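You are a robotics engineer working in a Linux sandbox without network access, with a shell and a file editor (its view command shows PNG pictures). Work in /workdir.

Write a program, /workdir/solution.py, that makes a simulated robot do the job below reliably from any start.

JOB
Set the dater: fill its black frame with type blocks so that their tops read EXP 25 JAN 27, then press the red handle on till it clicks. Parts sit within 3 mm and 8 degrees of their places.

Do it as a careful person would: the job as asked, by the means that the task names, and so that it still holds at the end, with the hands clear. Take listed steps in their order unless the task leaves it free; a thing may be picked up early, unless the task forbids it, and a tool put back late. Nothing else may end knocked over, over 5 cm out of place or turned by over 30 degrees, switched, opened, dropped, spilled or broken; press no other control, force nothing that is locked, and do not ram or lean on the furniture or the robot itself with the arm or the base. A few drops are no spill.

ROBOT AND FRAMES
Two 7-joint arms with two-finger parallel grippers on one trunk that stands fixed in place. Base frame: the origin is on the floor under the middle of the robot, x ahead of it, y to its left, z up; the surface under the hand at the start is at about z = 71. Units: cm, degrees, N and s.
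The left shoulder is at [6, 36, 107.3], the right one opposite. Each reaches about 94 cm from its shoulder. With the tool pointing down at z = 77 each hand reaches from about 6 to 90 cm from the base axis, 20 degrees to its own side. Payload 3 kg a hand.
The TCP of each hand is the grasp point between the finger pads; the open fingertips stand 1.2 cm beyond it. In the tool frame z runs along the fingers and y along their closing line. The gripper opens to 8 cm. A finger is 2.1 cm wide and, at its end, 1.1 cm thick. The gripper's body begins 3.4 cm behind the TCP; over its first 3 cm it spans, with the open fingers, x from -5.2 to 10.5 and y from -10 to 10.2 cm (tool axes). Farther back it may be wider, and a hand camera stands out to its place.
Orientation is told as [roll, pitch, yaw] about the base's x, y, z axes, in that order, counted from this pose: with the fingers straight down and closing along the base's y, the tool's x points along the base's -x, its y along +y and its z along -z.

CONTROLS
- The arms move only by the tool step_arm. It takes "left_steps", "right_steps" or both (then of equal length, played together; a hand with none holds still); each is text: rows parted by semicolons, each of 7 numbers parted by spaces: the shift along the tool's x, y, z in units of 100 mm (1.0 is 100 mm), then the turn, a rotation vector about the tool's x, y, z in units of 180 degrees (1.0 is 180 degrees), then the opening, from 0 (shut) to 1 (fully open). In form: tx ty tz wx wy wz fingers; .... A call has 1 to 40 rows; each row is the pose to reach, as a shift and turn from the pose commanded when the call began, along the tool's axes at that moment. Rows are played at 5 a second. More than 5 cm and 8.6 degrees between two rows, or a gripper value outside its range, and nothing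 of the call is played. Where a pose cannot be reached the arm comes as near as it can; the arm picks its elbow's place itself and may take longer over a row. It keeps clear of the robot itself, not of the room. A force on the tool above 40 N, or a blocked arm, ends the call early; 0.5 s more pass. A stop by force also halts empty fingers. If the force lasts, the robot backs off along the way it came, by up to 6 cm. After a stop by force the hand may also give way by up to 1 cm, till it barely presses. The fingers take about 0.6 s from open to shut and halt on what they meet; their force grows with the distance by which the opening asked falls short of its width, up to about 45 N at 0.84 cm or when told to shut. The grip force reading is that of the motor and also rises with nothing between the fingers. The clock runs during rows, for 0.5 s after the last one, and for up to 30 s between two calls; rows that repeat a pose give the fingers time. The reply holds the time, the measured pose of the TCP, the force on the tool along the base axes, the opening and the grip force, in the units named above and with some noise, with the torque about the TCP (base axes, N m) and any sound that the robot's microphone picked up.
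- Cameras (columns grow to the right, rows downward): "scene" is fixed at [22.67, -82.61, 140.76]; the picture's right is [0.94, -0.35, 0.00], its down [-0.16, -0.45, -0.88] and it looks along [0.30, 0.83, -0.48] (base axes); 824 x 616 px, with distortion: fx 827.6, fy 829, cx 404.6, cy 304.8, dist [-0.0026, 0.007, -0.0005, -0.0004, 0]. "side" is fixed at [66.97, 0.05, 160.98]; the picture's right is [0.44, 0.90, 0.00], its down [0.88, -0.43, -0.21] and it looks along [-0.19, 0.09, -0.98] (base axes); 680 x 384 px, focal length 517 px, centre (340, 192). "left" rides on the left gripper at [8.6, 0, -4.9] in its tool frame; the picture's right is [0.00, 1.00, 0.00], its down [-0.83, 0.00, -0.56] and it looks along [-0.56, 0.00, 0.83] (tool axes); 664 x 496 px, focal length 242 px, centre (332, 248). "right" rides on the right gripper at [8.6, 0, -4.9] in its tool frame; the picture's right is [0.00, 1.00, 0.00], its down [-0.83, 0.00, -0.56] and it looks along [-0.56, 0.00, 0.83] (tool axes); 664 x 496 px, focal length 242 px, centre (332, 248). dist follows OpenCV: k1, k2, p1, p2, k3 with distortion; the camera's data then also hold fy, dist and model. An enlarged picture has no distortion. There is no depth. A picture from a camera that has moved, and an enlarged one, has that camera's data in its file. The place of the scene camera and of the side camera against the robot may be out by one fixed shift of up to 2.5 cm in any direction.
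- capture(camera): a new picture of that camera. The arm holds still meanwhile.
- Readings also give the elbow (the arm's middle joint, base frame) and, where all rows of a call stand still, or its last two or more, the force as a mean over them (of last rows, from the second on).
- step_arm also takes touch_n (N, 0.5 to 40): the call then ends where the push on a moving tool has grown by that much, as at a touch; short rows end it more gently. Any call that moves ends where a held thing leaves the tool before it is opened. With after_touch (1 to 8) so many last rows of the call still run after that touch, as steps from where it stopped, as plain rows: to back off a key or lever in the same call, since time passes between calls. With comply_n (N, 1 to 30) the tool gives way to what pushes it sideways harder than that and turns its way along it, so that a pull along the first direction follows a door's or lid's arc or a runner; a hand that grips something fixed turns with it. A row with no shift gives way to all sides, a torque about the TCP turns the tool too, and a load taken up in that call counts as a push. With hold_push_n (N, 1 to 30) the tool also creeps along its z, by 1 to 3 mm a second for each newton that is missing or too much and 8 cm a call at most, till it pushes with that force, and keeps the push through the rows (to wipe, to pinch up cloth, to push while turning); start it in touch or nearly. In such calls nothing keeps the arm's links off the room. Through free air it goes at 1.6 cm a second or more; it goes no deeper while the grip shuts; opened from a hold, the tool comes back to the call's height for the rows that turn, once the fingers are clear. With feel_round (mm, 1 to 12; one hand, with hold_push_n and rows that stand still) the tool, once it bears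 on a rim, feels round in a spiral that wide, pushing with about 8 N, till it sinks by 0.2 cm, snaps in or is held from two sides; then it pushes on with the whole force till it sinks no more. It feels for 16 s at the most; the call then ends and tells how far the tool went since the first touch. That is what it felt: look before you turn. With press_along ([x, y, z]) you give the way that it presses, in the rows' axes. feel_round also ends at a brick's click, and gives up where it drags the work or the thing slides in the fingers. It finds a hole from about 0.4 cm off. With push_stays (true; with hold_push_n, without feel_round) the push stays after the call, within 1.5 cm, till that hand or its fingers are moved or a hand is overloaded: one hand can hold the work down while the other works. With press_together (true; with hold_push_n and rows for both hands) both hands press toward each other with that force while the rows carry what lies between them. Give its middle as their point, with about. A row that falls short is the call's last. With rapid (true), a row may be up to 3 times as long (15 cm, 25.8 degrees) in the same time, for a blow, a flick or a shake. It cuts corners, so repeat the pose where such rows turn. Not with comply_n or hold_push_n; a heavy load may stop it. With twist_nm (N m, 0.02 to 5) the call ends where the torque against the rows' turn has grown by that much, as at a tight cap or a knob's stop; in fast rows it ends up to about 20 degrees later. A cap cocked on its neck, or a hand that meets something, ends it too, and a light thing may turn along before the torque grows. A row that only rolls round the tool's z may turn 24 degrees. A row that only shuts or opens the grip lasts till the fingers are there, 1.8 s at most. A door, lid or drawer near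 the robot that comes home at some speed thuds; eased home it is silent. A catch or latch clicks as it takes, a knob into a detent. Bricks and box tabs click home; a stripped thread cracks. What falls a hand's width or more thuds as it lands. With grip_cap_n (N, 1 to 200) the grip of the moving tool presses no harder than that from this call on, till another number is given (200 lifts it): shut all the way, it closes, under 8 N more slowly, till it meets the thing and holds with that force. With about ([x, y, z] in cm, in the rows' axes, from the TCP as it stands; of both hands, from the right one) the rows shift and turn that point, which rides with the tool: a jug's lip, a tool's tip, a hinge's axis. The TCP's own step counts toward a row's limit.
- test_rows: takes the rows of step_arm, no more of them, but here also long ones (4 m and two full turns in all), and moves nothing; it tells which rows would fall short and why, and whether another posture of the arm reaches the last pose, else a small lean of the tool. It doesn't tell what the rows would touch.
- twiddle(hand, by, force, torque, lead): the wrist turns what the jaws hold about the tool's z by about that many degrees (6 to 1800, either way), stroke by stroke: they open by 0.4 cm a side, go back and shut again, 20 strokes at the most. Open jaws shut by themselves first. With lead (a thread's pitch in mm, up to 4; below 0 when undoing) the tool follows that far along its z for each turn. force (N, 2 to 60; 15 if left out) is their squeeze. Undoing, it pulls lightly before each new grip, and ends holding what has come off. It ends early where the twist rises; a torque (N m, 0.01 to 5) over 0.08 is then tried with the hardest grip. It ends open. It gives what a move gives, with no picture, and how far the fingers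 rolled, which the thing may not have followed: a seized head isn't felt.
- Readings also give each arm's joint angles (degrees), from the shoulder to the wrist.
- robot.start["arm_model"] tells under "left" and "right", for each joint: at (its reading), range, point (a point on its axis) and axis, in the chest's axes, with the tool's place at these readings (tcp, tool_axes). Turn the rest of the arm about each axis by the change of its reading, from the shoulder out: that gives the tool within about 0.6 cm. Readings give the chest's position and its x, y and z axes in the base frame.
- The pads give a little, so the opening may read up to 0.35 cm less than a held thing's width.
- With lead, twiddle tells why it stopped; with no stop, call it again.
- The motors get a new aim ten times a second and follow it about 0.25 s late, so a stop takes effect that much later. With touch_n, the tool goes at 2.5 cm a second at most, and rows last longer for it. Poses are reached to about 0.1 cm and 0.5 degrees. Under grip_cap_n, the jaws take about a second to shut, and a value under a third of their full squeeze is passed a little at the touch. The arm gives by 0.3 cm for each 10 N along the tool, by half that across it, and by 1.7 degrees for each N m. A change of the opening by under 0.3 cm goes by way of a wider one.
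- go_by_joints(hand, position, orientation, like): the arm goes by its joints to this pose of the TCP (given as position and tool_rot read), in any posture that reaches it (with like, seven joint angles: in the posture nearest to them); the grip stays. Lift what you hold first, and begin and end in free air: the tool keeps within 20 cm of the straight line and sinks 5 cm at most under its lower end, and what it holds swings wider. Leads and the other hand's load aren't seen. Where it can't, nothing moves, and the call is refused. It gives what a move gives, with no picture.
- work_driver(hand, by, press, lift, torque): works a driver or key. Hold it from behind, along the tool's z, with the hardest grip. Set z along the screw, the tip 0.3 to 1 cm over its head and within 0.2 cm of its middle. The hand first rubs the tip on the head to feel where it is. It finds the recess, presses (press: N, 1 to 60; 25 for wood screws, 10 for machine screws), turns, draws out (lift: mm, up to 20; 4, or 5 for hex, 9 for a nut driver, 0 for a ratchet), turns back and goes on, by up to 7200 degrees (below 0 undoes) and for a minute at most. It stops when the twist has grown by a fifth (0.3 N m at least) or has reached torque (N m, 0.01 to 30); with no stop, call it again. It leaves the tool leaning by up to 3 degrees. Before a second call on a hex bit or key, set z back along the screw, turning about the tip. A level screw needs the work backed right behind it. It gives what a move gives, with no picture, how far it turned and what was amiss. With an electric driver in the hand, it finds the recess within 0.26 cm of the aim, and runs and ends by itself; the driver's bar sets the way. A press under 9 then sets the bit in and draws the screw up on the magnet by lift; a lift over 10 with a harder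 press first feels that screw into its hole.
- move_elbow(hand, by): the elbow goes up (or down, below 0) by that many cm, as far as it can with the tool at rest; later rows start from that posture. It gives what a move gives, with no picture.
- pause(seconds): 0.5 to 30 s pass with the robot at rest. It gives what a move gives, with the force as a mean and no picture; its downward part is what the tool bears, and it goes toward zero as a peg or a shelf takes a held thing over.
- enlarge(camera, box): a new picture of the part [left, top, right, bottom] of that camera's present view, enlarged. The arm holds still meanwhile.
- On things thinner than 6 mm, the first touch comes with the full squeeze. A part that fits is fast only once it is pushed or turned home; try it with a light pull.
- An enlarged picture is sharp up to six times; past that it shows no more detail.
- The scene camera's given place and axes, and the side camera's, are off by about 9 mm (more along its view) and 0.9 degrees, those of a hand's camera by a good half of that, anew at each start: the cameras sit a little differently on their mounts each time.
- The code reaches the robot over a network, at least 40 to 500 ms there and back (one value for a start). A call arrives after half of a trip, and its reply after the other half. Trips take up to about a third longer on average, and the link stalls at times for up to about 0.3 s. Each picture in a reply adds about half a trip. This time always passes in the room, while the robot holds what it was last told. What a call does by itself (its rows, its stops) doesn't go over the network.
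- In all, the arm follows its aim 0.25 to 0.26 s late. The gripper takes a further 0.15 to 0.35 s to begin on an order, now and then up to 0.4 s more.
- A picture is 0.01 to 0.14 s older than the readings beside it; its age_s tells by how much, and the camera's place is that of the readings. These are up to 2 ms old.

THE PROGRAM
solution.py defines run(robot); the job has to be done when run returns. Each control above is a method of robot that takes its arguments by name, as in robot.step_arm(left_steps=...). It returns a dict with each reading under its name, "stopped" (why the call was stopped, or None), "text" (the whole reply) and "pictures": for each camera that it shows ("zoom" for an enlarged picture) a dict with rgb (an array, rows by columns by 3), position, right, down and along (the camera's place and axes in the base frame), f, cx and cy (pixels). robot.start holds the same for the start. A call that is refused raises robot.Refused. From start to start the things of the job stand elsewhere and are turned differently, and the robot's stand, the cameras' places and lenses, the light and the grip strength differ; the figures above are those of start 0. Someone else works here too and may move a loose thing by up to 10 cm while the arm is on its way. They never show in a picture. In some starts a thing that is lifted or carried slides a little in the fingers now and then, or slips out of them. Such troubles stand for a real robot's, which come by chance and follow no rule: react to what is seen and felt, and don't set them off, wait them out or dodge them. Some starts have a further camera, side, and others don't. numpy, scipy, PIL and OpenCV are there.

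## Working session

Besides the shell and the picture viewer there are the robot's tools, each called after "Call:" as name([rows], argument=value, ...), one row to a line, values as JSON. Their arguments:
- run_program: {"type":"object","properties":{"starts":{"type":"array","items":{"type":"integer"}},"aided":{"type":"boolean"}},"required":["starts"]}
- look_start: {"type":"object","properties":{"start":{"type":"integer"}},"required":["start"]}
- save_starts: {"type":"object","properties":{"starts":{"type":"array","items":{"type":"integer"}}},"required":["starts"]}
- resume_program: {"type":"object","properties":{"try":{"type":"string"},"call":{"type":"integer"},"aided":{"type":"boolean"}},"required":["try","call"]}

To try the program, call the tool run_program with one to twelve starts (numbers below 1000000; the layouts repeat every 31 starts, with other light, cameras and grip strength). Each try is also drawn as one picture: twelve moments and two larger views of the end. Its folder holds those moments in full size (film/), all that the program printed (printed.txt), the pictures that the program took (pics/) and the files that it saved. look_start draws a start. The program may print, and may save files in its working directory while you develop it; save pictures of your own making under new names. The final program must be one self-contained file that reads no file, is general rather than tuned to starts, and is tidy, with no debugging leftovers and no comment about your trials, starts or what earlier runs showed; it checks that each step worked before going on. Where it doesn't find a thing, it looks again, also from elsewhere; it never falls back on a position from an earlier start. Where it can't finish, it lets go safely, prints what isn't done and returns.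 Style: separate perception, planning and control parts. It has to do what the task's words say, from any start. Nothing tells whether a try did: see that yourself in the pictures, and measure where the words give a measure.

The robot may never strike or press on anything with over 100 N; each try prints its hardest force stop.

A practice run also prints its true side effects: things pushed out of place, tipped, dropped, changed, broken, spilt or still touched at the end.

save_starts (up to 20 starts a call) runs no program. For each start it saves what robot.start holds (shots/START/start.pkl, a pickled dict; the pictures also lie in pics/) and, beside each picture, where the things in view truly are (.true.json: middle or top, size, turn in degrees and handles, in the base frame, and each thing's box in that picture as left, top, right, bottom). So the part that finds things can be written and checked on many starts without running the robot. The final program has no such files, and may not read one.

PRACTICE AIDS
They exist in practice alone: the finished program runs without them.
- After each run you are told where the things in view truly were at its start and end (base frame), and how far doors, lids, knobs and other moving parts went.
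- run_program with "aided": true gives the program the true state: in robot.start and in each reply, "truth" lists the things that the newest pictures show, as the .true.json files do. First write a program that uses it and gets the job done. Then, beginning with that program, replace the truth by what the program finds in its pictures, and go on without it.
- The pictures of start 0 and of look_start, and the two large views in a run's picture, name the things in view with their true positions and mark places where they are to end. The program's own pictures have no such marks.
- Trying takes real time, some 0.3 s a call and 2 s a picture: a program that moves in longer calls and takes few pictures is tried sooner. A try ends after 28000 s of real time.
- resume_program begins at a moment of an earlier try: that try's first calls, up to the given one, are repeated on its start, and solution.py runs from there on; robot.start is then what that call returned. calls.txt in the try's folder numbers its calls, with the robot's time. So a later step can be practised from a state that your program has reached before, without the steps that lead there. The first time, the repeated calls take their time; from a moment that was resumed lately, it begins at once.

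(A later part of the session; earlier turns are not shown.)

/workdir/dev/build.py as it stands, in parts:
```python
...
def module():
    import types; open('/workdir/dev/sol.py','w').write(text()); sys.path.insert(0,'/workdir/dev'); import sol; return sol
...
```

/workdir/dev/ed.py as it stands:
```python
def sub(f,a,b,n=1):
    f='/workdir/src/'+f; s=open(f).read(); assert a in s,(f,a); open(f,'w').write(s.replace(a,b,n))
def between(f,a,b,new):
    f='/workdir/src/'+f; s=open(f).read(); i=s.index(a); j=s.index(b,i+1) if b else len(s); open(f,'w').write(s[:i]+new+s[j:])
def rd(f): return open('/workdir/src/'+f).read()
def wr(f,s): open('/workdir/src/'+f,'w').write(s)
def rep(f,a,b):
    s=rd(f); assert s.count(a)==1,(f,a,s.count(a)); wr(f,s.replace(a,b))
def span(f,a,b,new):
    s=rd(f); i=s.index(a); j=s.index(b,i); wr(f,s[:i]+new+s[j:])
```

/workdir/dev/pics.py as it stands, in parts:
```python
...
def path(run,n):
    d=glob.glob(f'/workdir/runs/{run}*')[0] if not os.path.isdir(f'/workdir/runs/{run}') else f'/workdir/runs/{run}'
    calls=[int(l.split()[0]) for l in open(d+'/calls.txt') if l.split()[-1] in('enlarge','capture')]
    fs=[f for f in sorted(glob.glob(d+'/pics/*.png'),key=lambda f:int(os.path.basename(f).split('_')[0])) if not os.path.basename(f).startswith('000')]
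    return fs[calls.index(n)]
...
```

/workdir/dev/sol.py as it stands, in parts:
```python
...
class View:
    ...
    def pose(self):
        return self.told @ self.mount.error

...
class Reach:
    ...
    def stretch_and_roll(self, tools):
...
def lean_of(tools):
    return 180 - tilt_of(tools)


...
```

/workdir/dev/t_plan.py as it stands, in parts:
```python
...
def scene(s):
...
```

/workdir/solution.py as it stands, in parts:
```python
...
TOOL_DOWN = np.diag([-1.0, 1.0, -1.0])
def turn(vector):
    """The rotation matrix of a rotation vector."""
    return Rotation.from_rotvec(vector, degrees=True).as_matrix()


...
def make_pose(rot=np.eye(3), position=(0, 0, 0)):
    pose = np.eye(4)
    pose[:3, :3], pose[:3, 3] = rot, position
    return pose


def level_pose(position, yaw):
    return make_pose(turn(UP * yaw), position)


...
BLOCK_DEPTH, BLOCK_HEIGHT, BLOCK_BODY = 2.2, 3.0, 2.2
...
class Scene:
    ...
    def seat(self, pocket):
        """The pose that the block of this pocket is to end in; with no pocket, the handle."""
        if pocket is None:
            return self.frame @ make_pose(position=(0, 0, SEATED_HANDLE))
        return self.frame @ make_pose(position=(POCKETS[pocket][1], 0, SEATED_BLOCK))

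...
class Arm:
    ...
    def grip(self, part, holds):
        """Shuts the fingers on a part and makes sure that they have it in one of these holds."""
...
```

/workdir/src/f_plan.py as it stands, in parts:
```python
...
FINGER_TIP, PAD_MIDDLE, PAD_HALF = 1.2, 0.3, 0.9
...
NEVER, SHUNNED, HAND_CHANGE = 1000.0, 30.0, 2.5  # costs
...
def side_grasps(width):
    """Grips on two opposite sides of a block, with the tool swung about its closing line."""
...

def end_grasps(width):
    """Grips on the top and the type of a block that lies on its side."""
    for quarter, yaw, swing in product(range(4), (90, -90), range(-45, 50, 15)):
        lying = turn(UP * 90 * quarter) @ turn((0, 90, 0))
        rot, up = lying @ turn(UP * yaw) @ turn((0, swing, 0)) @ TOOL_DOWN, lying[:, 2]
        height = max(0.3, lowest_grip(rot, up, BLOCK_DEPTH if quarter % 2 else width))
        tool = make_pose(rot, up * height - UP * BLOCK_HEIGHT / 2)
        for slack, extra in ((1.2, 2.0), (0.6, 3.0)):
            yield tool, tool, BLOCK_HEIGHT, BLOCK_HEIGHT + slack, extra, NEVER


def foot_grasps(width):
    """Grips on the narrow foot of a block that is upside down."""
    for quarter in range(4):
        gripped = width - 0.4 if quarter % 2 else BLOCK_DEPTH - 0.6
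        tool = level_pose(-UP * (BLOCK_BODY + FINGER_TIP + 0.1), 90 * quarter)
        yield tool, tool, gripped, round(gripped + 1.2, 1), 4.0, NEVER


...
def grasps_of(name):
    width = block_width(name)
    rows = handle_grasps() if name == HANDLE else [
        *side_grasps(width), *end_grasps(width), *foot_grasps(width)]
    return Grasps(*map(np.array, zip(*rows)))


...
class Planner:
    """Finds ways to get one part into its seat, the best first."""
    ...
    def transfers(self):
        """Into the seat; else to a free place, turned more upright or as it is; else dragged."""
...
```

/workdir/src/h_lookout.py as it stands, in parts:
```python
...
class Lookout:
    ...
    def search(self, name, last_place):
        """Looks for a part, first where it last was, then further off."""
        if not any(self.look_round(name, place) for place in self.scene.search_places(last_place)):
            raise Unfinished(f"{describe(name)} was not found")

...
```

```bash
cd /workdir && cat src/g_control.py; cat dev/hooks.py; cat dev/t_plan.py | head -60
```

```text
# ======================================================================================
# Control
# ======================================================================================

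FULL_OPENING, ROWS_PER_CALL = 8.0, 20
FREE_STEP, CARRY_STEP, FEELING_STEP = 4.0, 1.6, 0.3  # in cm a row
TOUCH, PAD_GIVE = 4.0, 0.1
SWINGING_ROOM = 12.0  # under a hand that goes by its joints


class Setback(Exception):
    """A step didn't work out, but may on another try."""


class Cramped(Setback):
    """A pose is out of reach in the arm's present posture, but not in another one."""


class Dropped(Exception):
    """The held part has left the fingers."""


class Unfinished(Exception):
    """The job can't be taken any further."""


@dataclass
class Hold:
    """A part between the fingers, and its pose in the tool's axes."""

    part: Part
    pose: np.ndarray
    width: float


class Arm:
    """One arm with its gripper and its camera."""

    def __init__(self, robot, side):
        self.robot, self.side, self.sign = robot, side, 1 if side == "left" else -1
        start = robot.start
        shoulder = np.array(start["arm_model"][side]["point"][0]) @ np.array(start["chest axes"])
        self.reach = Reach(shoulder + start["chest position"], -45 * self.sign)
        self.parking = tool_pose(self.reach.shoulder + (29, 4 * self.sign, -2), 0)
        self.mount = Mount()
        self.hold = None
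        self.read(start)
        self.aim, self.opening = self.pose, min(self.gap, FULL_OPENING)
        self.lens = View(start["pictures"][side], self.mount)
        self.camera_in_tool = np.linalg.inv(self.pose) @ self.lens.told

    def read(self, reply):
        rot = Rotation.from_euler("xyz", reply[f"{self.side}_tool_rot"], degrees=True).as_matrix()
        self.pose = make_pose(rot @ TOOL_DOWN, reply[f"{self.side}_position"])
        self.gap = reply[f"{self.side}_finger_gap"]
        self.stopped = reply["stopped"] or ""
        self.clicked = any(line.startswith("heard") and ("snap" in line or "click" in line)
                           for line in reply["text"].splitlines())

    def held_pose(self):
        return self.pose @ self.hold.pose

    def points(self):
        """Points of the gripper and of what it holds, in the tool's axes."""
        if self.hold is None:
            return gripper_points(self.opening)
        load = place_points(self.hold.pose, self.hold.part.corners())
        return np.vstack([gripper_points(self.gap), load])

    # ---- Moves ----

    def rows(self, poses):
        steps = [np.linalg.inv(self.aim) @ pose for pose in poses]
        rows = [(*step[:3, 3] / 10, *turn_vector(step[:3, :3]) / 180, self.opening / FULL_OPENING)
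                for step in steps]
        return {f"{self.side}_steps": "; ".join(" ".join(f"{value:.5f}" for value in row)
                                                for row in rows)}

    def check_reach(self, poses):
        verdict = self.robot.test_rows(**self.rows(poses))["text"]
        if "every row is in reach" not in verdict:
            raise (Cramped if "another posture" in verdict else Setback)("a pose is out of reach")

    def play(self, poses, tested=True, **options):
        """Goes through the poses; tells whether the tool got to the last one."""
        for first in range(0, len(poses), ROWS_PER_CALL):
            batch = poses[first:first + ROWS_PER_CALL]
            if tested:
                self.check_reach(batch)
            self.read(self.robot.step_arm(**self.rows(batch + batch[-1:] * 2), **options))
            arrived = not self.stopped and is_near(batch[-1], self.pose, 0.9, 3)
            self.aim = between(batch[-1], self.pose, 0.5) if arrived else self.pose
            if self.hold and ("left the tool" in self.stopped or self.gap < self.hold.width - 0.7):
                self.hold = None
                raise Dropped("the part slipped out of the fingers")
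            if not arrived:
                return False
        return True

    def glide(self, goal):
        """Goes straight to a pose through free air."""
        if not self.play(self.reach.line(self.aim, goal, CARRY_STEP)):
            raise Setback("the hand was stopped on its way")

    def rise(self, floor, points=None):
        """Lifts the gripper and what it holds, or just these points, above the floor."""
        top = raised(self.aim, self.points() if points is None else points, floor)
        if distance(top, self.aim) > 0.15:
            self.play(self.reach.line(self.aim, top, CARRY_STEP), tested=False)

    def travel(self, goal, floor, opening=None):
        """Goes to the goal, or to right above it, keeping everything above the floor."""
        self.rise(floor)
        self.opening = self.opening if opening is None else opening
        try:
            self.follow_route(goal, floor)
        except Cramped:
            self.unwind(floor)
            self.follow_route(goal, floor)

    def follow_route(self, goal, floor):
        step = CARRY_STEP if self.hold else FREE_STEP
        for _ in range(3):
            if self.play(self.reach.route(self.aim, goal, self.points(), floor, step)):
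                return
            if self.stopped:
                break
        raise Setback("the hand was stopped on its way")

    def unwind(self, floor):
        """Goes well above the floor and back to the posture that the arm started in."""
        self.rise(floor + SWINGING_ROOM)
        with suppress(self.robot.Refused):
            self.read(self.robot.go_by_joints(
                hand=self.side, position=self.robot.start[f"{self.side}_position"],
                orientation=self.robot.start[f"{self.side}_tool_rot"],
                like=self.robot.start[f"{self.side}_joint angles"]))
            self.aim = self.pose

    def lower(self, goal, slack, tested=True):
        """Goes slowly towards a pose till it touches; tells whether it got within the slack.

        A first touch may be a mere graze, so it goes on for as long as that gets it further.
        """
        if lean_of(goal) > STEEP_LEAN:
            self.read(self.robot.move_elbow(hand=self.side, by=20))
        left = self.pose[2, 3] - goal[2, 3]
        for _ in range(4):
            self.play(self.reach.line(self.aim, goal, FEELING_STEP), tested, touch_n=TOUCH)
            before, left = left, self.pose[2, 3] - goal[2, 3]
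            if left < slack or left > before - 0.15 or self.clicked:
                break
        return left < slack

    def press(self, force, **options):
        """Pushes straight down with that force."""
        down = [round(float(value), 4) for value in -self.pose[2, :3]]
        self.play([self.aim] * 3, tested=False, hold_push_n=force, press_along=down, **options)
        self.aim = self.pose

    def drag(self, shift):
        """Moves sideways while it bears lightly on what is under the fingertips."""
        poses = self.reach.line(self.aim, shifted(self.aim, shift), 0.45)
        self.play([self.aim] * 2 + poses, tested=False, hold_push_n=3)
        self.aim = self.pose

    # ---- Fingers ----

    def set_opening(self, opening):
        self.opening = opening
        self.play([self.aim], tested=False)

    def grip(self, part, holds):
        """Shuts the fingers on a part and makes sure that they have it in one of these holds."""
        opening = self.opening
        self.set_opening(0.0)
        hold, width = min(holds, key=lambda each: abs(each[1] - PAD_GIVE - self.gap))
        if abs(width - PAD_GIVE - self.gap) > 0.38:
            self.set_opening(opening)
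            raise Setback("the fingers did not close squarely on the part")
        pose = np.linalg.inv(hold)
        pose[[0, 2], 3] = (np.linalg.inv(self.pose) @ part.pose)[[0, 2], 3]
        self.hold = Hold(part, pose, width)

    def release(self):
        """Lets go, and returns the part with the pose that it was left in."""
        part = self.hold.part
        part.pose, part.resolution, self.hold = self.held_pose(), 0.0, None
        self.set_opening(self.gap + 1.0)
        return part

    # ---- Camera ----

    def camera_place(self):
        return (self.pose @ self.camera_in_tool)[:3, 3]

    def picture(self):
        return View(self.robot.capture(camera=self.side)["pictures"][self.side], self.mount)

    def enlarged(self, middle, share):
        """A picture of that share of the view's width, around a pixel."""
        size = np.clip(share, 1 / 6, 1) * self.lens.size
        corner = np.clip(middle - size / 2, 0, self.lens.size - size)
        box = [int(value) for value in (*corner, *corner + size)]
        return View(self.robot.enlarge(camera=self.side, box=box)["pictures"]["zoom"], self.mount)

    def close_up(self, target, width):
        """A picture about that many cm wide around a point."""
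        self.lens.told = self.pose @ self.camera_in_tool
        pixels = width * self.lens.f / np.linalg.norm(target - self.camera_place())
        return self.enlarged(self.lens.project(target), pixels / self.lens.size[0])


# ---------------- development hooks ----------------
import pickle as _pk, time as _tm, traceback as _tb
np.set_printoptions(precision=2, suppress=True, linewidth=200)
_OUT = open('log.txt', 'w'); _ST = {'t': 0, 'truth': [], 'n': 0}; _PICS = []
_N = {'exp': 'EXP', 'two': '2', 'five': '5', 'jan': 'JAN', 'seven': '7', 'one': '1', 'jun': 'JUN', 'three': '3'}
def _log(*a): print('%6.1f' % _ST['t'], *a, file=_OUT, flush=True)
def _p(T): return '[%.2f %.2f %.2f | %.1f t%.1f]' % (*T[:3, 3], yaw_and_lean(T[:3, :3])[0], tilt_of(T))
def _tp(T): return '[%.2f %.2f %.2f | %.1f l%.1f]' % (*T[:3, 3], yaw_and_lean(T[:3, :3] @ TOOL_DOWN)[0], lean_of(T))
def _true(name, pose):
    c = pose[:3, 3] + pose[:3, 2] * (1.2 if name == HANDLE else -1.5)
    T = [t for t in _ST['truth'] if (t['name'] == 'dater handle' if name == HANDLE else _N.get(t['name'].split()[0]) == name)]
    if not T: return ''
    t = min(T, key=lambda t: np.linalg.norm(c - t['centre']))
    return ' err%s yaw%.1f tilt %s' % (c - t['centre'], wrap(heading(pose[:3, 0]) - t['yaw']), t['tilt'])
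class _Robot:
    def __init__(s, r): s.r = r; s.start = r.start; s.Refused = r.Refused
    def __getattr__(s, k):
        def f(**kw):
            r = getattr(s.r, k)(**kw); _ST['n'] += 1
            _ST['t'] = r.get('time', _ST['t'])
            if k in ('capture', 'enlarge'):
                _ST['truth'] = r.get('truth') or []; _ST['pic'] = _ST['n']
            if k == 'test_rows' and 'every row is in reach' not in r['text']: _log('   TEST', r['text'][:300].replace('\n', ' / '))
            if k == 'step_arm':
                ex = [l[:110] for l in r['text'].split('\n') if l and not l.startswith(('left', 'right', 'chest', 'time', 'stops so far'))]
                if 'passed its limit' in r['text']: _log('!! FORCE STOP #%d' % _ST['n'])
                h = 'left' if 'left_steps' in kw else 'right'
                _ST['q'] = r[h + '_joint angles']; _ST['text'] = ex
                if ex or 'hold_push_n' in kw: _log('   #%d' % _ST['n'], {a: b for a, b in kw.items() if 'steps' not in a and a != 'press_along'}, r[h + '_position'], r[h + '_wrist_force'], r[h + '_finger_gap'], ex)
            return r
        return f
def _wrap(cls, name, before=None, after=None):
    old = getattr(cls, name)
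    def new(self, *a, **k):
        if before: _log(before(self, *a, **k))
        try: r = old(self, *a, **k)
        except (Setback, Dropped, Unfinished) as e:
            if not hasattr(e, 'said'): e.said = 1; _log('!!', type(e).__name__, e, 'in', name)
            raise
        if after: _log(after(self, r, *a, **k))
        return r
    setattr(cls, name, new)
_pl = Arm.play
def _play(s, poses, *a, **k):
    r = _pl(s, poses, *a, **k)
    if not r and not s.stopped and 'hold_push_n' not in k: _log('!! short #%d' % _ST['n'], _tp(poses[-1]), _tp(s.pose), len(poses), _ST['q'], _ST['text'][-1:])
    return r
Arm.play = _play
_wrap(Arm, 'play'); _wrap(Arm, 'travel'); _wrap(Arm, 'glide'); _wrap(Job, 'pick'); _wrap(Job, 'reach_for'); _wrap(Job, 'drag', before=lambda s, p, g: '!! drag %s -> %s' % (_p(p.pose), _p(g))); _wrap(Job, 'fit'); _wrap(Job, 'put_down')
_wrap(Arm, 'grip', after=lambda s, r, h, *a: '  grip %s gap %.2f at %s' % (h.name, s.gap, _tp(s.pose)))
_wrap(Lookout, 'calibrate', after=lambda s, r, *a: 'calibrated %s doubt %.3f mount %s %s z %s' % (s.arm.side, s.arm.mount.doubt, s.arm.mount.error[:3, 3], turn_vector(s.arm.mount.error[:3, :3]), np.array([b.pose[2, 3] for b in r])))
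_wrap(Lookout, 'first_survey', after=lambda s, r: 'table %.2f frame %s\n' % (s.scene.table, _p(s.scene.frame)) + '\n'.join('       %s %s res %.0f' % (b.name, _p(b.pose), b.resolution) for b in s.scene.parts))
_wrap(Lookout, 'glance', after=lambda s, r, p: '  glance#%d %s %s %s res %.0f%s' % (_ST['pic'], p.name, 'seen' if r else 'MISSED', _p(p.pose), p.resolution, _true(p.name, p.pose)))
_wrap(Lookout, 'search', before=lambda s, n, p: '!! search %s near %s' % (n, p), after=lambda s, r, n, p: '   found#%d %s' % (_ST['pic'], [_p(b.pose) for b in s.scene.named(n)]))
_wrap(Lookout, 'measure_frame', after=lambda s, r, g: 'measure_frame#%d %s %s' % (_ST['pic'], r, r and _p(s.scene.frame)))
_wrap(Lookout, 'read_row', after=lambda s, r: 'row %s %s' % (r, [np.round((np.linalg.inv(s.scene.seat(k)) @ s.scene.seated(k).pose)[:3, 3], 2).tolist() for k in range(6) if s.scene.seated(k)]))
_ch = Lookout.check_hold
def _check(s):
    h = s.arm.hold; old = h.pose; _ch(s); d = h.pose @ np.linalg.inv(old)
    _log('  hold#%d' % _ST['pic'], 'MISSED' if h.pose is old else 'moved %s %s' % (h.pose[:3, 3] - old[:3, 3], turn_vector(d[:3, :3]).round(1)), _p(s.arm.held_pose()), _true(h.part.name, s.arm.held_pose()))
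Lookout.check_hold = _check
_wrap(Job, 'bring', before=lambda s, k: '== %s %s' % (name_for(k), k))
_wrap(Job, 'plan', after=lambda s, r, p, k: '  plan %s cost %.1f %s open %.1f tool %s grasp %s goal %s' % ('final' if r.final else 'STOPOVER', r.cost, 'fitter' if r.reach is s.fitter.reach else 'HELPER', r.opening, _tp(p.pose @ r.grasp), r.grasp[:3, 3], _p(r.goal)))
_wrap(Job, 'sink_block', before=lambda s, seat: '  touch at %s' % (np.linalg.inv(seat) @ s.arm.held_pose())[:3, 3], after=lambda s, r, seat: '  in %s %s' % (r if r else 'NO!!', (np.linalg.inv(seat) @ s.arm.held_pose())[:3, 3]))
_wrap(Job, 'press_handle', before=lambda s, seat: '  touch at %s' % (np.linalg.inv(seat) @ s.arm.held_pose())[:3, 3], after=lambda s, r, seat: '  on %s heard %s %s' % (r if r else 'NO!!', s.arm.clicked, (np.linalg.inv(seat) @ s.arm.held_pose())[:3, 3]))
_plan = Job.plan
def _plan_dump(s, part, pocket):
    try: return _plan(s, part, pocket)
    finally:
        if tilt_of(part.pose) > 20: _ST['d'] = _ST.get('d', 0) + 1; _pk.dump(dict(table=s.scene.table, frame=s.scene.frame, bare=s.scene.bare, parts=[(p.name, p.pose) for p in s.scene.parts], part=s.scene.parts.index(part), pocket=pocket), open('scene%d.pkl' % _ST['d'], 'wb'))
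Job.plan = _plan_dump
_run = run
def run(robot):
    t0 = _tm.time()
    try: _run(_Robot(robot))
    except Exception: _log('!! CRASH', _tb.format_exc()); raise
    _log('end calls', _ST['n'], 'real %.0f cpu %.0f' % (_tm.time() - t0, _tm.process_time()))
_wrap(Arm, 'unwind', before=lambda s, f: '!! unwind from %s %s' % (_tp(s.pose), _ST['q']), after=lambda s, r, f: '   unwound to %s' % _tp(s.pose))
import sys,pickle,time; sys.path.insert(0,'/workdir/dev'); import build; S=build.module(); import numpy as np, cv2, layouts
np.set_printoptions(precision=1,suppress=True)
N={'exp':'EXP','two':'2','five':'5','jan':'JAN','seven':'7','one':'1','jun':'JUN','three':'3'}
L=S.Reach(np.array([6,36,107.3]),-45); R=S.Reach(np.array([6,-36,107.3]),45)
def scene(s):
    th=layouts.things(s); sc=S.Scene(); g=sc.floor_grid()
    f=[t for t in th if t['name']=='dater frame']; sc.frame=S.level_pose([*(f[0]['centre'][:2] if f else (62.6,21.6)),73.5],-135)
    d=np.array(sc.frame[:2,3])-[69.6,21.6]; q=g[...,:2]-d
    def rect(c,size,yaw): return (np.abs((q-c)@S.turn(S.UP*yaw)[:2,:2])<np.array(size)/2).all(-1)
    e=(q-[41.8,1.0])@S.turn(S.UP*45)[:2,:2]; sc.bare=(e[...,0]>0)&(e[...,1]<0)
    for c,size,yaw in (((75,-19.8),(17.5,22.5),-135),((83.8,-8.1),(13,8),-47),((83.2,5.6),(13,2.2),45),((55.3,3.0),(22,11.5),45)): sc.bare&=~rect(c,size,yaw)
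    for t in th:
        if 'block' in t['name']: sc.parts.append(S.Part(N[t['name'].split()[0]],S.level_pose(np.array(t['centre'])+[0,0,1.5],t['yaw'])))
        if t['name']=='dater handle': sc.parts.append(S.Part(S.HANDLE,S.level_pose([*t["centre"][:2],72.6],t["yaw"])))
    return sc
def say(p,part): return '%s%s%s %.1f/%d'%(part.name,'' if p.final else '*','' if p.reach is L else 'R',p.cost,S.lean_of(part.pose@p.grasp))
if __name__=='__main__':
  for s in map(int,sys.argv[1:]):
    sc=scene(s); out=[]; t0=time.time()
    for k in (1,2,4,5,0,3,None):
        c=[b for b in sc.parts if b.name==(S.HANDLE if k is None else S.POCKETS[k][0]) and not getattr(b,"seated",0)]
        if not c: continue
        b=c[0]
        for it in range(3):
            P=S.Planner(sc,b,sc.seat(k),L,R).transfers()
            if not P: out.append('%s NONE %s'%(b.name,b.pose[:2,3])); b.seated=True; break
            out.append(say(P[0],b)); b.pose=P[0].goal
            if P[0].final: b.seated=True; break
    print(s,'%.0fs'%(time.time()-t0),' | '.join(out))
```

```bash
cd /workdir && grep -l "no way to get hold" runs/*/printed.txt | while read f; do d=$(dirname $f); echo "$d: $(grep 'no way' $f | cut -c1-90)"; [ -f $d/log.txt ] && grep -B2 -m1 'no way' $d/log.txt | cut -c1-170; done; echo; python3 - <<'E'
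import glob,re,numpy as np
far=[]
for f in glob.glob('runs/*/log.txt'):
    seen=set()
    for l in open(f):
        m=re.search(r'glance#\d+ (\S+) seen \[([-\d.]+) ([-\d.]+) ([-\d.]+) \| ([-\d.]+) t([-\d.]+)',l)
        if m:
            x,y,z,yaw,t=map(float,m.groups()[1:]); d=np.hypot(x-6,abs(y)-36)
            k=(m[1],round(x),round(y))
            if d>86 and k not in seen: seen.add(k); far.append((round(d,1),m[1],round(x,1),round(y,1),yaw,t,f[5:-8]))
u={}
for r in sorted(far): u.setdefault((r[1],round(r[2]/1.5),round(r[3]/1.5)),[]).append(r)
for v in u.values(): print(v[0],len(v))
E
```

```text
runs/018_start17: Stopped because there is no way to get hold of the 7 block. Not done: setting the EXP bloc
 245.1 !! Setback the fingers met something on their way down in pick
 254.1   glance#193 7 seen [58.51 3.47 72.08 | 167.6 t90.0] res 37 err[-0.07 -0.07 -0.02] yaw-0.6 tilt 90
 266.6 !! Unfinished there is no way to get hold of the 7 block in plan
runs/021_start0: Stopped because there is no way to get hold of the 2 block. Not done: setting the EXP bloc
 105.8    found#71 ['[61.65 -11.14 74.08 | -4.1 t0.3]', '[62.09 14.21 72.27 | -126.9 t89.9]']
 109.5   glance#74 2 seen [61.98 14.27 72.13 | -126.7 t90.0] res 35 err[-0.02  0.06  0.03] yaw-0.6 tilt 90
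 127.2 !! Unfinished there is no way to get hold of the 2 block in plan
runs/021_start14: Stopped because there is no way to get hold of the 5 block. Not done: setting the EXP bloc
 359.9   glance#191 5 MISSED [55.66 -5.71 72.27 | 70.9 t90.3] res 11 err[ 0.15 -0.1   0.18] yaw0.1 tilt 90
 364.6   glance#194 5 seen [55.59 -5.58 72.09 | 69.5 t89.7] res 32 err[ 0.08  0.04 -0.01] yaw-0.4 tilt 90
 387.5 !! Unfinished there is no way to get hold of the 5 block in plan
runs/021_start6: Stopped because there is no way to get hold of the 2 block. Not done: setting the EXP bloc
 390.5   glance#266 2 MISSED [76.68 28.91 71.72 | 64.8 t89.9] res 12 err[-0.07 -0.13  0.02] yaw100.5 tilt 90
 393.9   glance#269 2 seen [76.71 28.96 71.68 | 64.6 t90.4] res 29 err[-0.05 -0.08 -0.01] yaw-109.2 tilt 90
 406.3 !! Unfinished there is no way to get hold of the 2 block in plan
runs/022_start37: Stopped because there is no way to get hold of the EXP block. Not done: setting the EXP bl
 880.1    TEST left hand would fall short: row 36, 37, 38, 39 (row 36: joint 2, 7 at its end (1 is at the shoulder); short by 0.4 cm and 70.0 degrees; another posture of 
 880.1    TEST left hand would fall short: row 36, 37, 38, 39 (row 36: joint 7 at its end (1 is at the shoulder); short by 0.2 cm and 57.0 degrees; another posture of the
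 880.1 !! Unfinished there is no way to get hold of the EXP block in plan
runs/022_start40: Stopped because there is no way to get hold of the JAN block. Not done: setting the JAN bl
 938.3    TEST left hand would fall short: row 18, 19, 20 (row 18: joint 2, 7 at its end (1 is at the shoulder); short by 0.4 cm and 62.0 degrees; another posture of the 
 938.3    TEST left hand would fall short: row 18, 19, 20 (row 18: joint 7 at its end (1 is at the shoulder); short by 0.3 cm and 50.0 degrees; another posture of the arm
 938.3 !! Unfinished there is no way to get hold of the JAN block in plan
runs/022_start45: Stopped because there is no way to get hold of the 2 block. Not done: setting the EXP bloc
 153.1    TEST left hand would fall short: row 19, 20, 21 (row 19: joint 2, 7 at its end (1 is at the shoulder); short by 0.3 cm and 96.0 degrees; another posture of the 
 153.1    TEST left hand would fall short: row 14, 15, 16, 17, 18, 19, 20, 21, 22, 23, 24 (row 14: joint 2, 7 at its end (1 is at the shoulder); short by 0.2 cm and 103.0
 153.1 !! Unfinished there is no way to get hold of the 2 block in plan
runs/022_start52: Stopped because there is no way to get hold of the 2 block. Not done: setting the EXP bloc
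 177.0    found#116 ['[50.36 2.87 74.38 | -134.8 t0.1]', '[97.45 32.72 72.15 | 11.7 t90.0]']
 180.0   glance#119 2 seen [97.45 32.73 72.15 | 11.9 t90.0] res 32 err[-0.04 -0.04  0.05] yaw-0.1 tilt 90
 193.6 !! Unfinished there is no way to get hold of the 2 block in plan
runs/025_start32: Stopped because there is no way to get hold of the 2 block. Not done: setting the EXP bloc
 132.1    found#80 ['[62.15 -18.67 73.96 | -61.9 t0.0]', '[71.41 10.61 71.80 | -158.2 t180.0]']
 138.2   glance#83 2 seen [71.39 10.66 71.80 | -99.2 t180.0] res 0 err[-0.51  0.56 -0.2 ] yaw176.0 tilt 151
 151.5 !! Unfinished there is no way to get hold of the 2 block in plan
runs/025_start33: Stopped because there is no way to get hold of the JAN block. Not done: setting the JAN bl
 241.4 == JAN 3
 245.1   glance#177 JAN seen [89.10 7.30 73.96 | 120.3 t0.0] res 53 err[ 0.    0.1  -0.04] yaw0.3 tilt 0
 262.6 !! Unfinished there is no way to get hold of the JAN block in plan
runs/026_start33: Stopped because there is no way to get hold of the JAN block. Not done: setting the JAN bl
 354.7    found#248 ['[94.94 15.21 73.98 | 119.5 t0.0]']
 357.2   glance#251 JAN seen [94.88 15.21 73.98 | 119.5 t0.0] res 64 err[-0.02  0.11 -0.02] yaw-0.5 tilt 0
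 368.2 !! Unfinished there is no way to get hold of the JAN block in plan
runs/032_start102: Stopped: there is no way to get hold of the 7 block. Not done: setting the 7 block, pressi
 235.4   glance#167 7 MISSED [69.04 -5.27 69.86 | -150.3 t129.9] res 0 err[-0.38  0.69 -0.87] yaw24.8 tilt 90
 242.9   glance#172 7 seen [69.04 -5.27 69.86 | -150.3 t129.9] res 0 err[-0.38  0.69 -0.87] yaw24.8 tilt 90
 255.5 !! Unfinished there is no way to get hold of the 7 block in plan
runs/035_start127: Stopped: there is no way to get hold of the 5 block. Not done: setting the 2 block, settin
 216.8   glance#169 2 MISSED [90.01 14.73 71.66 | 76.6 t90.0] res 0 err[-0.03  0.07 -0.04] yaw123.9 tilt 90
 223.3   glance#174 2 seen [90.01 14.73 71.66 | 76.6 t90.0] res 0 err[-0.03  0.07 -0.04] yaw123.9 tilt 90
 234.5 !! Unfinished there is no way to get hold of the 2 block in plan
runs/036_start127: Stopped: there is no way to get hold of the 2 block. Not done: setting the 2 block, settin
 117.9    found#91 ['[45.83 -4.14 73.98 | -60.9 t0.1]', '[71.21 10.57 71.71 | 50.2 t90.0]']
 121.1   glance#94 2 seen [71.21 10.57 71.71 | 50.2 t90.0] res 0 err[-0.05  0.12  0.01] yaw113.2 tilt 90
 133.9 !! Unfinished there is no way to get hold of the 2 block in plan
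runs/040_start25: Stopped: there is no way to get hold of the JAN block. Not done: setting the JAN block, pr

(np.float64(86.0), '2', 84.5, -0.7, -104.8, 0.0, '036_start136') 2
(np.float64(86.4), 'handle', 88.3, 9.5, 79.8, 0.0, '017_start10') 6
(np.float64(86.6), '5', 90.0, 14.8, 77.7, 90.0, '035_start127') 1
(np.float64(86.7), '2', 90.0, 14.7, 76.6, 90.0, '035_start127') 1
(np.float64(87.9), 'JAN', 89.1, 7.3, 120.3, 0.0, '025_start33') 5
(np.float64(91.3), 'JAN', 94.9, 15.2, 119.5, 0.0, '026_start33') 1
(np.float64(91.5), '2', 97.5, 32.7, 11.9, 90.0, '022_start52') 1
```

```bash
cd /workdir && export OMP_NUM_THREADS=1 OPENBLAS_NUM_THREADS=1 && cp -r src dev/src_M && cp solution.py dev/solution_run040.py && cat > dev/t_far.py <<'E'
import sys,time; sys.path.insert(0,'/workdir/dev')
from t_plan import *
sc=scene(25)
k=3 if sys.argv[1]=='JAN' else 5
b=[p for p in sc.parts if p.name==sys.argv[1]][0]
y=float(sys.argv[2])
for d in (88,88.6,89.2,89.8,90.4):
    x=6+np.sqrt(d*d-(abs(y)-36)**2); out=[]; t0=time.time()
    for yaw in range(0,180,20):
        b.pose=S.level_pose([x,y,74],yaw)
        P=S.Planner(sc,b,sc.seat(k),L,R).transfers()
        out.append('%d:%s'%(yaw,'-' if not P else '%.0f%s%s'%(P[0].cost,'' if P[0].reach is L else 'R','' if P[0].width else 'd')))
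    print(d,' '.join(out),'%.0fs'%(time.time()-t0),flush=True)
E
echo before; python3 dev/t_far.py JAN -0.5
python3 - <<'E'
import sys; sys.path.insert(0,'dev')
from ed import *
rep('f_plan.py','''def end_grasps(width):''','''def edge_grasps(width):
    """Pinches on just an edge of a block, which do for one that is too far for a full grip."""
    for quarter, swing, bite, twist in product(range(4), (-135, -45, 45, 135), (0.95, 0.65),
                                               (0, 15, -15)):
        side, gripped = (BLOCK_DEPTH, width) if quarter % 2 else (width, BLOCK_DEPTH)
        rot, standing = turn((0, swing, 0)) @ TOOL_DOWN, abs(swing) < 90
        edge = np.array([np.sign(swing) * side / 2, 0, 0 if standing else -BLOCK_BODY])
        hold = level_pose((0, 0, 0), 90 * quarter) @ make_pose(
            rot, edge + rot[:, 2] * (bite - FINGER_TIP))
        if standing or twist == 0:
            yield (level_pose((0, 0, 0), twist) @ hold, hold, gripped, gripped + 2.0,
                   12 / bite + 0.3 * abs(twist), NEVER)


def end_grasps(width):''')
rep('f_plan.py','''*side_grasps(width), *end_grasps(width), *foot_grasps(width)]''','''*side_grasps(width), *edge_grasps(width), *end_grasps(width), *foot_grasps(width)]''')
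E
python3 - <<'E'
import sys; sys.path.insert(0,'/workdir/dev'); import build; S=build.module(); import numpy as np
np.set_printoptions(precision=2,suppress=True)
for r in list(S.edge_grasps(2.8))[:16]: print(r[0][:3,3], r[0][:3,2], r[2:])
E
echo after; python3 dev/t_far.py JAN -0.5
```

```text
before
[-1.58  0.   -2.38] [0.71 0.   0.71] (2.2, 4.2, 12.631578947368421, 1000.0)
[-1.79  0.   -2.59] [0.71 0.   0.71] (2.2, 4.2, 18.46153846153846, 1000.0)
[-1.58  0.    0.18] [ 0.71  0.   -0.71] (2.2, 4.2, 12.631578947368421, 1000.0)
[-1.52 -0.41  0.18] [ 0.68  0.18 -0.71] (2.2, 4.2, 17.13157894736842, 1000.0)
[-1.52  0.41  0.18] [ 0.68 -0.18 -0.71] (2.2, 4.2, 17.13157894736842, 1000.0)
[-1.79  0.    0.39] [ 0.71  0.   -0.71] (2.2, 4.2, 18.46153846153846, 1000.0)
[-1.73 -0.46  0.39] [ 0.68  0.18 -0.71] (2.2, 4.2, 22.96153846153846, 1000.0)
[-1.73  0.46  0.39] [ 0.68 -0.18 -0.71] (2.2, 4.2, 22.96153846153846, 1000.0)
[1.58 0.   0.18] [-0.71  0.   -0.71] (2.2, 4.2, 12.631578947368421, 1000.0)
[1.52 0.41 0.18] [-0.68 -0.18 -0.71] (2.2, 4.2, 17.13157894736842, 1000.0)
[ 1.52 -0.41  0.18] [-0.68  0.18 -0.71] (2.2, 4.2, 17.13157894736842, 1000.0)
[1.79 0.   0.39] [-0.71  0.   -0.71] (2.2, 4.2, 18.46153846153846, 1000.0)
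[1.73 0.46 0.39] [-0.68 -0.18 -0.71] (2.2, 4.2, 22.96153846153846, 1000.0)
[ 1.73 -0.46  0.39] [-0.68  0.18 -0.71] (2.2, 4.2, 22.96153846153846, 1000.0)
[ 1.58  0.   -2.38] [-0.71  0.    0.71] (2.2, 4.2, 12.631578947368421, 1000.0)
[ 1.79  0.   -2.59] [-0.71  0.    0.71] (2.2, 4.2, 18.46153846153846, 1000.0)
afterTraceback (most recent call last):
  File "/workdir/dev/t_far.py", line 5, in <module>
    b=[p for p in sc.parts if p.name==sys.argv[1]][0]
      ~~~~~~~~~~~~~~~~~~~~~~~~~~~~~~~~~~~~~~~~~~~~^^^
IndexError: list index out of range
Traceback (most recent call last):
  File "/workdir/dev/t_far.py", line 5, in <module>
    b=[p for p in sc.parts if p.name==sys.argv[1]][0]
      ~~~~~~~~~~~~~~~~~~~~~~~~~~~~~~~~~~~~~~~~~~~~^^^
IndexError: list index out of range
```

```bash
cd /workdir && export OMP_NUM_THREADS=1 OPENBLAS_NUM_THREADS=1 && cat dev/build.py dev/layouts.py | head -50; sed -i 's/sc=scene(25)/sc=scene(2)/; s/^y=float/if len(sys.argv)>3: S.edge_grasps=lambda w:[]\nsc.parts=[p for p in sc.parts if p is b or p.pose[0,3]<80]\ny=float/' dev/t_far.py; echo before; python3 dev/t_far.py JAN 2 old; echo after; python3 dev/t_far.py JAN 2
```

```text
import glob,sys
def text():
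    s=''.join(open(f).read() for f in sorted(glob.glob('/workdir/src/[a-z]_*.py')))
    return s.replace('#GLYPHS#\n',open('/workdir/src/glyphs.txt').read())
def module():
    import types; open('/workdir/dev/sol.py','w').write(text()); sys.path.insert(0,'/workdir/dev'); import sol; return sol
if __name__=='__main__':
    s=text()
    if len(sys.argv)>1: s+=''.join(open(f).read() for f in sys.argv[1:])
    open('/workdir/solution.py','w').write(s); compile(s,'solution.py','exec'); print(len(s.split('\n')),'lines')
import pickle, json, glob, numpy as np, cv2
def things(s):
    th={}
    for f in glob.glob(f'/workdir/shots/{s}/pics/*.true.json'):
        for t in json.load(open(f))['things']:
            th[(t['name'],tuple(t.get('centre',[])))]=t
    return list(th.values())
if __name__=='__main__':
    ims=[]
    S=4
    for s in range(24):
        im=np.full((80*S,80*S,3),255,np.uint8)
        f=lambda p:(int((40-p[1])*S),int((105-p[0])*S))
        cv2.circle(im,f([6,36]),79*S,(255,0,0),1);cv2.circle(im,f([6,-36]),79*S,(0,160,0),1)
        for t in things(s):
            if 'size' not in t: continue
            a=np.radians(t.get('yaw',0)); R=np.array([[np.cos(a),-np.sin(a)],[np.sin(a),np.cos(a)]])
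            P=np.array([[-1,-1],[1,-1],[1,1],[-1,1]])*np.array(t['size'][:2])/2@R.T+t['centre'][:2]
            n=t['name']; col=(0,0,255) if 'handle' in n else (0,0,0) if 'frame' in n else (200,0,200) if n.split()[0] in('exp','two','five','jan','seven') else (0,160,220) if 'block' in n else (170,170,170)
            cv2.fillPoly(im,[np.array([f(p) for p in P])],col) if ('block' in n or 'dater' in n) else cv2.polylines(im,[np.array([f(p) for p in P])],True,col)
        cv2.putText(im,str(s),(5,20),0,.7,(0,0,0),2); cv2.rectangle(im,(0,0),(80*S-1,80*S-1),(0,0,0))
        ims.append(im)
    cv2.imwrite('dev/t1.png',np.vstack([np.hstack(ims[i:i+6]) for i in range(0,24,6)]))
before
88 0:15 20:34 40:28 60:26 80:15 100:19 120:26 140:34 160:14 11s
88.6 0:22 20:- 40:- 60:- 80:16 100:- 120:- 140:- 160:18 7s
89.2 0:- 20:- 40:- 60:- 80:- 100:- 120:- 140:- 160:- 7s
89.8 0:- 20:- 40:- 60:- 80:- 100:- 120:- 140:- 160:- 7s
90.4 0:- 20:- 40:- 60:- 80:- 100:- 120:- 140:- 160:- 6s
after
88 0:15 20:34 40:28 60:26 80:15 100:19 120:26 140:34 160:14 10s
88.6 0:22 20:34 40:- 60:44 80:16 100:33 120:- 140:- 160:18 8s
89.2 0:30 20:39 40:- 60:33 80:29 100:33 120:- 140:- 160:33 9s
89.8 0:38 20:- 40:- 60:- 80:- 100:- 120:- 140:- 160:45 8s
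90.4 0:- 20:- 40:- 60:- 80:- 100:- 120:- 140:- 160:- 6s
```

```bash
cd /workdir && export OMP_NUM_THREADS=1 OPENBLAS_NUM_THREADS=1 && cat > dev/t_far2.py <<'E'
import sys,time; sys.path.insert(0,'/workdir/dev')
from t_plan import *
np.set_printoptions(precision=2,suppress=True)
sc=scene(2); b=[p for p in sc.parts if p.name=='JAN'][0]
sc.parts=[p for p in sc.parts if p is b or p.pose[0,3]<80]; sc.bare[:]=True
b.pose=S.level_pose([88.3,-0.5,74],100)
P=S.Planner(sc,b,sc.seat(3),L,R).transfers()
print([(p.cost,p.reach is L,p.grasp[:3,3],p.width) for p in P[:3]])
T=np.array([r[0] for r in S.edge_grasps(2.8)])
for r in (L,R):
    st,ro=r.stretch_and_roll(b.pose@T); ok=(S.lean_of(b.pose@T)<62)
    for i in np.argsort(st+100*~ok)[:5]: print('%.2f roll %.0f'%(st[i],ro[i]),T[i,:3,3])
E
python3 dev/t_far2.py; cat src/h_lookout.py | sed -n 1,225p
```

```text
[(np.float64(49.04465514508911), False, array([-0.39,  1.44,  0.39]), np.float64(2.8))]
72.22 roll -96 [0.39 1.44 0.39]
72.22 roll 84 [0.39 1.44 0.39]
72.48 roll 84 [0.33 1.23 0.18]
72.48 roll -96 [0.33 1.23 0.18]
73.15 roll -75 [0.   1.49 0.39]
71.60 roll 139 [-0.39  1.44  0.39]
71.60 roll -41 [-0.39  1.44  0.39]
71.70 roll -74 [0.   1.49 0.39]
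71.70 roll 106 [0.   1.49 0.39]
71.88 roll 139 [-0.33  1.23  0.18]

# ======================================================================================
# Looking about
# ======================================================================================

# Camera places (x, y) and yaws from which the table in front of the robot is taken in.
STATIONS = ((38, 0, 0), (60, 16, 0), (58, -4, -25))
MORE_STATIONS = ((62, 30, -80), (52, -22, 50), (74, 6, -150), (40, 22, 0), (44, -22, -20))
STATION_HEIGHT, HIGH_FLOOR = 32.0, 20.0  # over the table
TILES = lattice((0.328, 0.672), (0.193, 0.455))

# Yaws against the arm, leans of the tool and distances for calibrating a camera.
CALIBRATION_POSES = ((80, (15, 0, 0), 17), (0, (0, -20, 0), 22),
                     (-90, (-15, 10, 0), 17), (-170, (0, -10, 0), 20))
CALIBRATED = 0.08


class Lookout:
    """Takes the cameras to where they see things, and keeps the scene up to date."""

    def __init__(self, scene, arms):
        self.scene, self.arms = scene, arms
        self.arm = arms[0]  # the one at work; the other one is parked

    def take(self, arm, target):
        """Makes this the arm at work, high above the target, with its camera calibrated."""
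        if arm is not self.arm:
            self.arm.travel(self.arm.parking, self.scene.table + HIGH_FLOOR)
            self.arm = arm
            place = (arm.parking[:3, 3] + 2 * target) / 3
            arm.travel(tool_pose(place, 0), self.scene.table + HIGH_FLOOR)
        if np.isinf(arm.mount.doubt):
            self.calibrate([])

    def stations(self, stations):
        """Takes the camera to one station after the other, as far as they are in reach."""
        for x, y, yaw in stations:
            place = (x, y * self.arm.sign, self.scene.table + STATION_HEIGHT)
            rot = tool_pose(place, yaw * self.arm.sign)[:3, :3]
            with suppress(Setback):
                self.arm.travel(camera_at(place, rot), self.scene.table + HIGH_FLOOR)
                yield

    def read_tiles(self):
        """The labels in the whole view, picture by picture."""
        return [read_labels(self.arm.enlarged(tile * self.arm.lens.size, 0.385)) for tile in TILES]

    def first_survey(self):
        """Calibrates the camera and finds the table, the frame and the parts."""
        scene, (arm, other) = self.scene, self.arms
        other.travel(other.parking, scene.table + HIGH_FLOOR)
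        views, pictures = [], []
        for stations in (STATIONS, MORE_STATIONS):
            for _ in self.stations(stations):
                views.append(arm.picture())
                pictures += self.read_tiles()
            if len({each.text for sightings in pictures for each in sightings}) > 3:
                break
        for sightings in pictures:
            scene.note_blocks(sightings)
        scene.parts = self.calibrate([each for sightings in pictures for each in sightings])
        self.find_frame(views)
        for sightings in pictures:
            scene.note_blocks(sightings)
        for view in views[::-1]:
            if scene.note_handle(view, WORK_MIDDLE, WORK_REACH - 10):
                break
        scene.note_bare_table(views)

    def calibrate(self, sightings):
        """Looks at groups of blocks from all sides till the camera's place is known."""
        arm, scene = self.arm, self.scene
        places = np.reshape([part.pose[:3, 3] for part in scene.parts if part.name != HANDLE],
                            (-1, 3))
        close = np.linalg.norm(places[:, None] - places, axis=-1) < 8
        away = np.linalg.norm((places - arm.reach.shoulder)[:, :2], axis=1)
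        merits = close.sum(axis=1) - 0.15 * np.abs(away - 58)
        for _ in range(min(len(places), 3)):
            group = close[merits.argmax()]
            merits[group] -= 2
            target = places[group].mean(axis=0)
            for tool in calibration_views(arm, target):
                with suppress(Setback):
                    arm.travel(tool, scene.floor() + 2)
                    sightings = sightings + read_labels(arm.close_up(target, 19))
            blocks = calibrate(arm.mount, sightings)
            if arm.mount.doubt < CALIBRATED:
                return blocks
        if arm.mount.doubt > 3 * CALIBRATED:
            raise Unfinished("too few type blocks were seen to calibrate the camera")
        return blocks

    def map_table(self):
        """Sees anew where the table is bare and where the handle stands."""
        views = [self.arm.picture() for _ in self.stations(STATIONS)]
        for handle in self.scene.named(HANDLE):
            any(self.scene.note_handle(view, handle.pose[:3, 3], 12) for view in views[::-1])
        self.scene.note_bare_table(views)

    def find_frame(self, views):
        """Spots the frame in these or in further pictures, and measures it from above."""
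        for stations in ((), STATIONS, MORE_STATIONS):
            views = views + [self.arm.picture() for _ in self.stations(stations)]
            spots = [spot_frame(view, WORK_MIDDLE, WORK_REACH - 10, self.scene.table)
                     for view in views]
            score, pose = max(spots, key=lambda spot: spot[0], default=(0, None))
            if score > 0.45 and self.measure_frame(pose):
                return
            views = []
        raise Unfinished("the frame was not found")

    def measure_frame(self, guess):
        arm, scene = self.arm, self.scene
        place = guess[:3, 3] + UP * 18.5
        yaws = heading(guess[:3, 0]) + np.array([90, -90, 60, -60, 120, -120])
        tools = [camera_at(place, tool_pose(place, yaw)[:3, :3]) for yaw in yaws]
        for tool in sorted(tools, key=lambda each: arm.reach.cost(each) > 1):
            with suppress(Setback):
                arm.travel(tool, scene.floor())
                pose = measure_frame(arm.close_up(guess[:3, 3], 24), guess[:3, 3], scene.table)
                if pose is not None:
                    scene.note_frame(pose)
                    return True
        return False

    def go_to_see(self, target, floor, **wishes):
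        """Takes the camera to where it sees a point; returns the direction it sees it in."""
        for tool in viewpoints(self.arm.reach, target, floor, self.arm.pose, **wishes):
            with suppress(Setback):
                self.arm.travel(tool, floor)
                break
        return unit(target - self.arm.camera_place())

    def glance(self, part):
        """Tells whether the part is seen, from here, about where it was."""
        place = part.pose[:3, 3]
        if part.name == HANDLE:
            return self.scene.note_handle(self.arm.close_up(place, 24), place, 3)
        view = self.arm.close_up(place, 12)
        return part in self.scene.note_blocks(read_labels(view)) or shows_fallen(view, part)

    def inspect(self, part):
        """Takes a close look at a part, from up to three sides; forgets it if it is gone."""
        rays, top, turns = [], part.pose[:3, 2], quarter_turns(part.pose)
        for facing in ((UP, UP, UP), (top, top, -top), (-top, -top, -top))[turns]:
            rays.append(self.go_to_see(part.pose[:3, 3], self.scene.floor() + 1, avoid=rays,
                                       slant=50 if turns == 1 else 35, facing=facing,
                                       span=20 if part.name == HANDLE else 15))
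            if self.glance(part):
                return True
        self.scene.forget(part)
        return False

    def inspect_neighbours(self, part):
        for other in list(self.scene.parts):
            if other is not part and distance(other.pose, part.pose) < 8:
                self.inspect(other)

    def confirm(self, part):
        return self.glance(part) or self.inspect(part)

    def search(self, name, last_place):
        """Looks for a part, first where it last was, then further off."""
        if not any(self.look_round(name, place) for place in self.scene.search_places(last_place)):
            raise Unfinished(f"{describe(name)} was not found")

    def look_round(self, name, place):
        """Whether a further such part is seen from some side; a red type gets a closer look."""
        scene, known, views = self.scene, len(self.scene.named(name)), []
        for width in (30, 12):
            rays = []
            for _ in range(5):
                rays.append(self.go_to_see(place, scene.table + 11, avoid=rays, slant=45, span=22))
                if name == HANDLE:
                    scene.note_handle(self.arm.picture(), place, 16)
                else:
                    views.append(self.arm.close_up(place, width))
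                    scene.note_blocks(read_labels(views[-1]))
                if len(scene.named(name)) > known:
                    return True
            hidden = scene.hidden_block(views, name)
            if hidden is None:
                return False
            place = hidden.pose[:3, 3]
        scene.parts.append(hidden)
        return True

    def check_hold(self):
        """Measures how the part sits in the fingers, if the camera can tell."""
        arm, name, expected = self.arm, self.arm.hold.part.name, self.arm.held_pose()
        if name == HANDLE:
            view = arm.close_up(expected[:3, 3], 22)
            pose, agreed = fit_red_box(view, expected, HANDLE_SIZE, HELD_LEEWAY)
            pose = pose if agreed > HANDLE_AGREES else None
        else:
            pose = held_label_pose(arm.close_up(expected[:3, 3], 6.5), name, expected, arm.pose)
        if pose is not None:
            arm.hold.pose = np.linalg.inv(arm.pose) @ pose

    def read_row(self):
        """Looks at every block in the frame anew; tells whether they read as they should."""
        scene, middle = self.scene, self.scene.frame[:3, 3]
        blocks = [scene.seated(pocket) for pocket in range(len(POCKETS))]
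        self.go_to_see(middle, scene.floor() + 1, slant=30, span=18)
        seen = scene.note_blocks(read_labels(self.arm.close_up(middle, 19)))
        for pocket, block in enumerate(blocks):
            if block and not (block in seen and scene.seated(pocket)):
                self.inspect(block)
        return all(scene.seated(pocket) for pocket in range(len(POCKETS)))


def describe(name):
    return "the handle" if name == HANDLE else f"the {name} block"


def calibration_views(arm, target):
    azimuth = heading(target - arm.reach.shoulder)
    for yaw, lean, away in CALIBRATION_POSES:
        rot = tool_pose(target, azimuth + yaw * arm.sign)[:3, :3] @ turn(lean)
        tool = camera_at(target - away * rot @ unit(np.array([-0.4, 0, 0.9])), rot)
        if arm.reach.cost(tool) < NEVER:
            yield tool
```

```bash
cd /workdir && python3 dev/build.py dev/hooks.py
```

```text
2316 lines
```

Call:
resume_program(try="040_start25", call=407, aided=true)

```text
start 25: the program crashed; ended at 513 s after 0 calls; force stops 0; side effects: none; picture: runs/041_start25/film.png
truly, at the start (base frame, cm): exp type block middle [56.6, -7.3, 72.6], turned -128.0 degrees; two type block middle [77.8, -2.0, 72.5], turned 75.0 degrees; five type block middle [62.6, -26.8, 72.5], turned 51.0 degrees; jan type block middle [82.7, -8.0, 72.5], turned 107.0 degrees; two type block middle [64.1, -1.4, 72.5], turned -45.0 degrees; seven type block middle [83.2, 3.2, 72.5], turned 42.0 degrees; dater handle middle [71.9, -11.4, 73.8], turned -134.0 degrees; dater frame middle [73.2, 3.9, 72.8], turned -135.0 degrees; three type block middle [54.6, -22.5, 72.9], turned -135.0 degrees; jun type block middle [62.4, -14.6, 72.9], turned -135.0 degrees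; one type block middle [56.6, -12.0, 72.9], turned -135.0 degrees; kitchen scale tare button middle [68.5, -35.3, 72.9], slid to -0.0 (shut 0.0, open 0.2); kitchen scale middle [78.5, -37.5, 71.9], turned -135.0 degrees
truly, at the end (base frame, cm): exp type block middle [76.9, 7.6, 73.1], turned -135.0 degrees; two type block middle [75.1, 5.8, 73.1], turned -135.0 degrees; five type block middle [73.9, 4.5, 73.1], turned -135.0 degrees; jan type block middle [88.3, -0.5, 72.5], turned 100.0 degrees; two type block middle [70.4, 1.0, 73.1], turned -135.0 degrees; seven type block middle [69.0, -0.3, 73.1], turned -135.0 degrees; dater handle middle [71.9, -11.4, 73.8], turned -134.0 degrees; dater frame middle [73.2, 3.9, 72.8], turned -135.0 degrees; jun type block middle [62.4, -14.6, 72.9], turned -135.0 degrees; one type block middle [56.6, -12.0, 72.9], turned -135.0 degrees; marker cap middle [89.2, -9.9, 72.0], turned 134.0 degrees; black marker pen middle [85.6, -13.2, 71.9], turned 135.0 degrees; three type block middle [54.6, -22.5, 72.9], turned -135.0 degrees; order card middle [87.3, -25.8, 71.0], turned -47.0 degrees; kitchen scale tare button middle [68.5, -35.3, 72.9], slid to -0.0 (shut 0.0, open 0.2)
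truly, parts that move: kitchen scale tare button slides from 0 (shut) to 2 (open) mm: -0 at the start, -0 to -0 on the way, -0 at the end; top cabinet drawer slides from 0 (shut) to 455 (open) mm: 0 at the start, 0 to 0 on the way, 0 at the end; right front corner flap turns from 0 (shut) to 90 (open) degrees: 0 at the start, 0 to 0 on the way, 0 at the end; front wall turns from 0 (shut) to 90 (open) degrees: 0 at the start, 0 to 0 on the way, 0 at the end; right side wall turns from 0 (shut) to 90 (open) degrees: 0 at the start, 0 to 0 on the way, 0 at the end
Traceback (most recent call last):
  File "solution.py", line 2312, in run
    try: _run(_Robot(robot))
         ~~~~^^^^^^^^^^^^^^^
  File "solution.py", line 2229, in run
    job = Job(robot)
  File "solution.py", line 2010, in __init__
    self.arms = [Arm(robot, "left"), Arm(robot, "right")]
                 ~~~^^^^^^^^^^^^^^^
  File "solution.py", line 1610, in __init__
    self.lens = View(start["pictures"][side], self.mount)
                     ~~~~~~~~~~~~~~~~~^^^^^^
KeyError: 'left'
```

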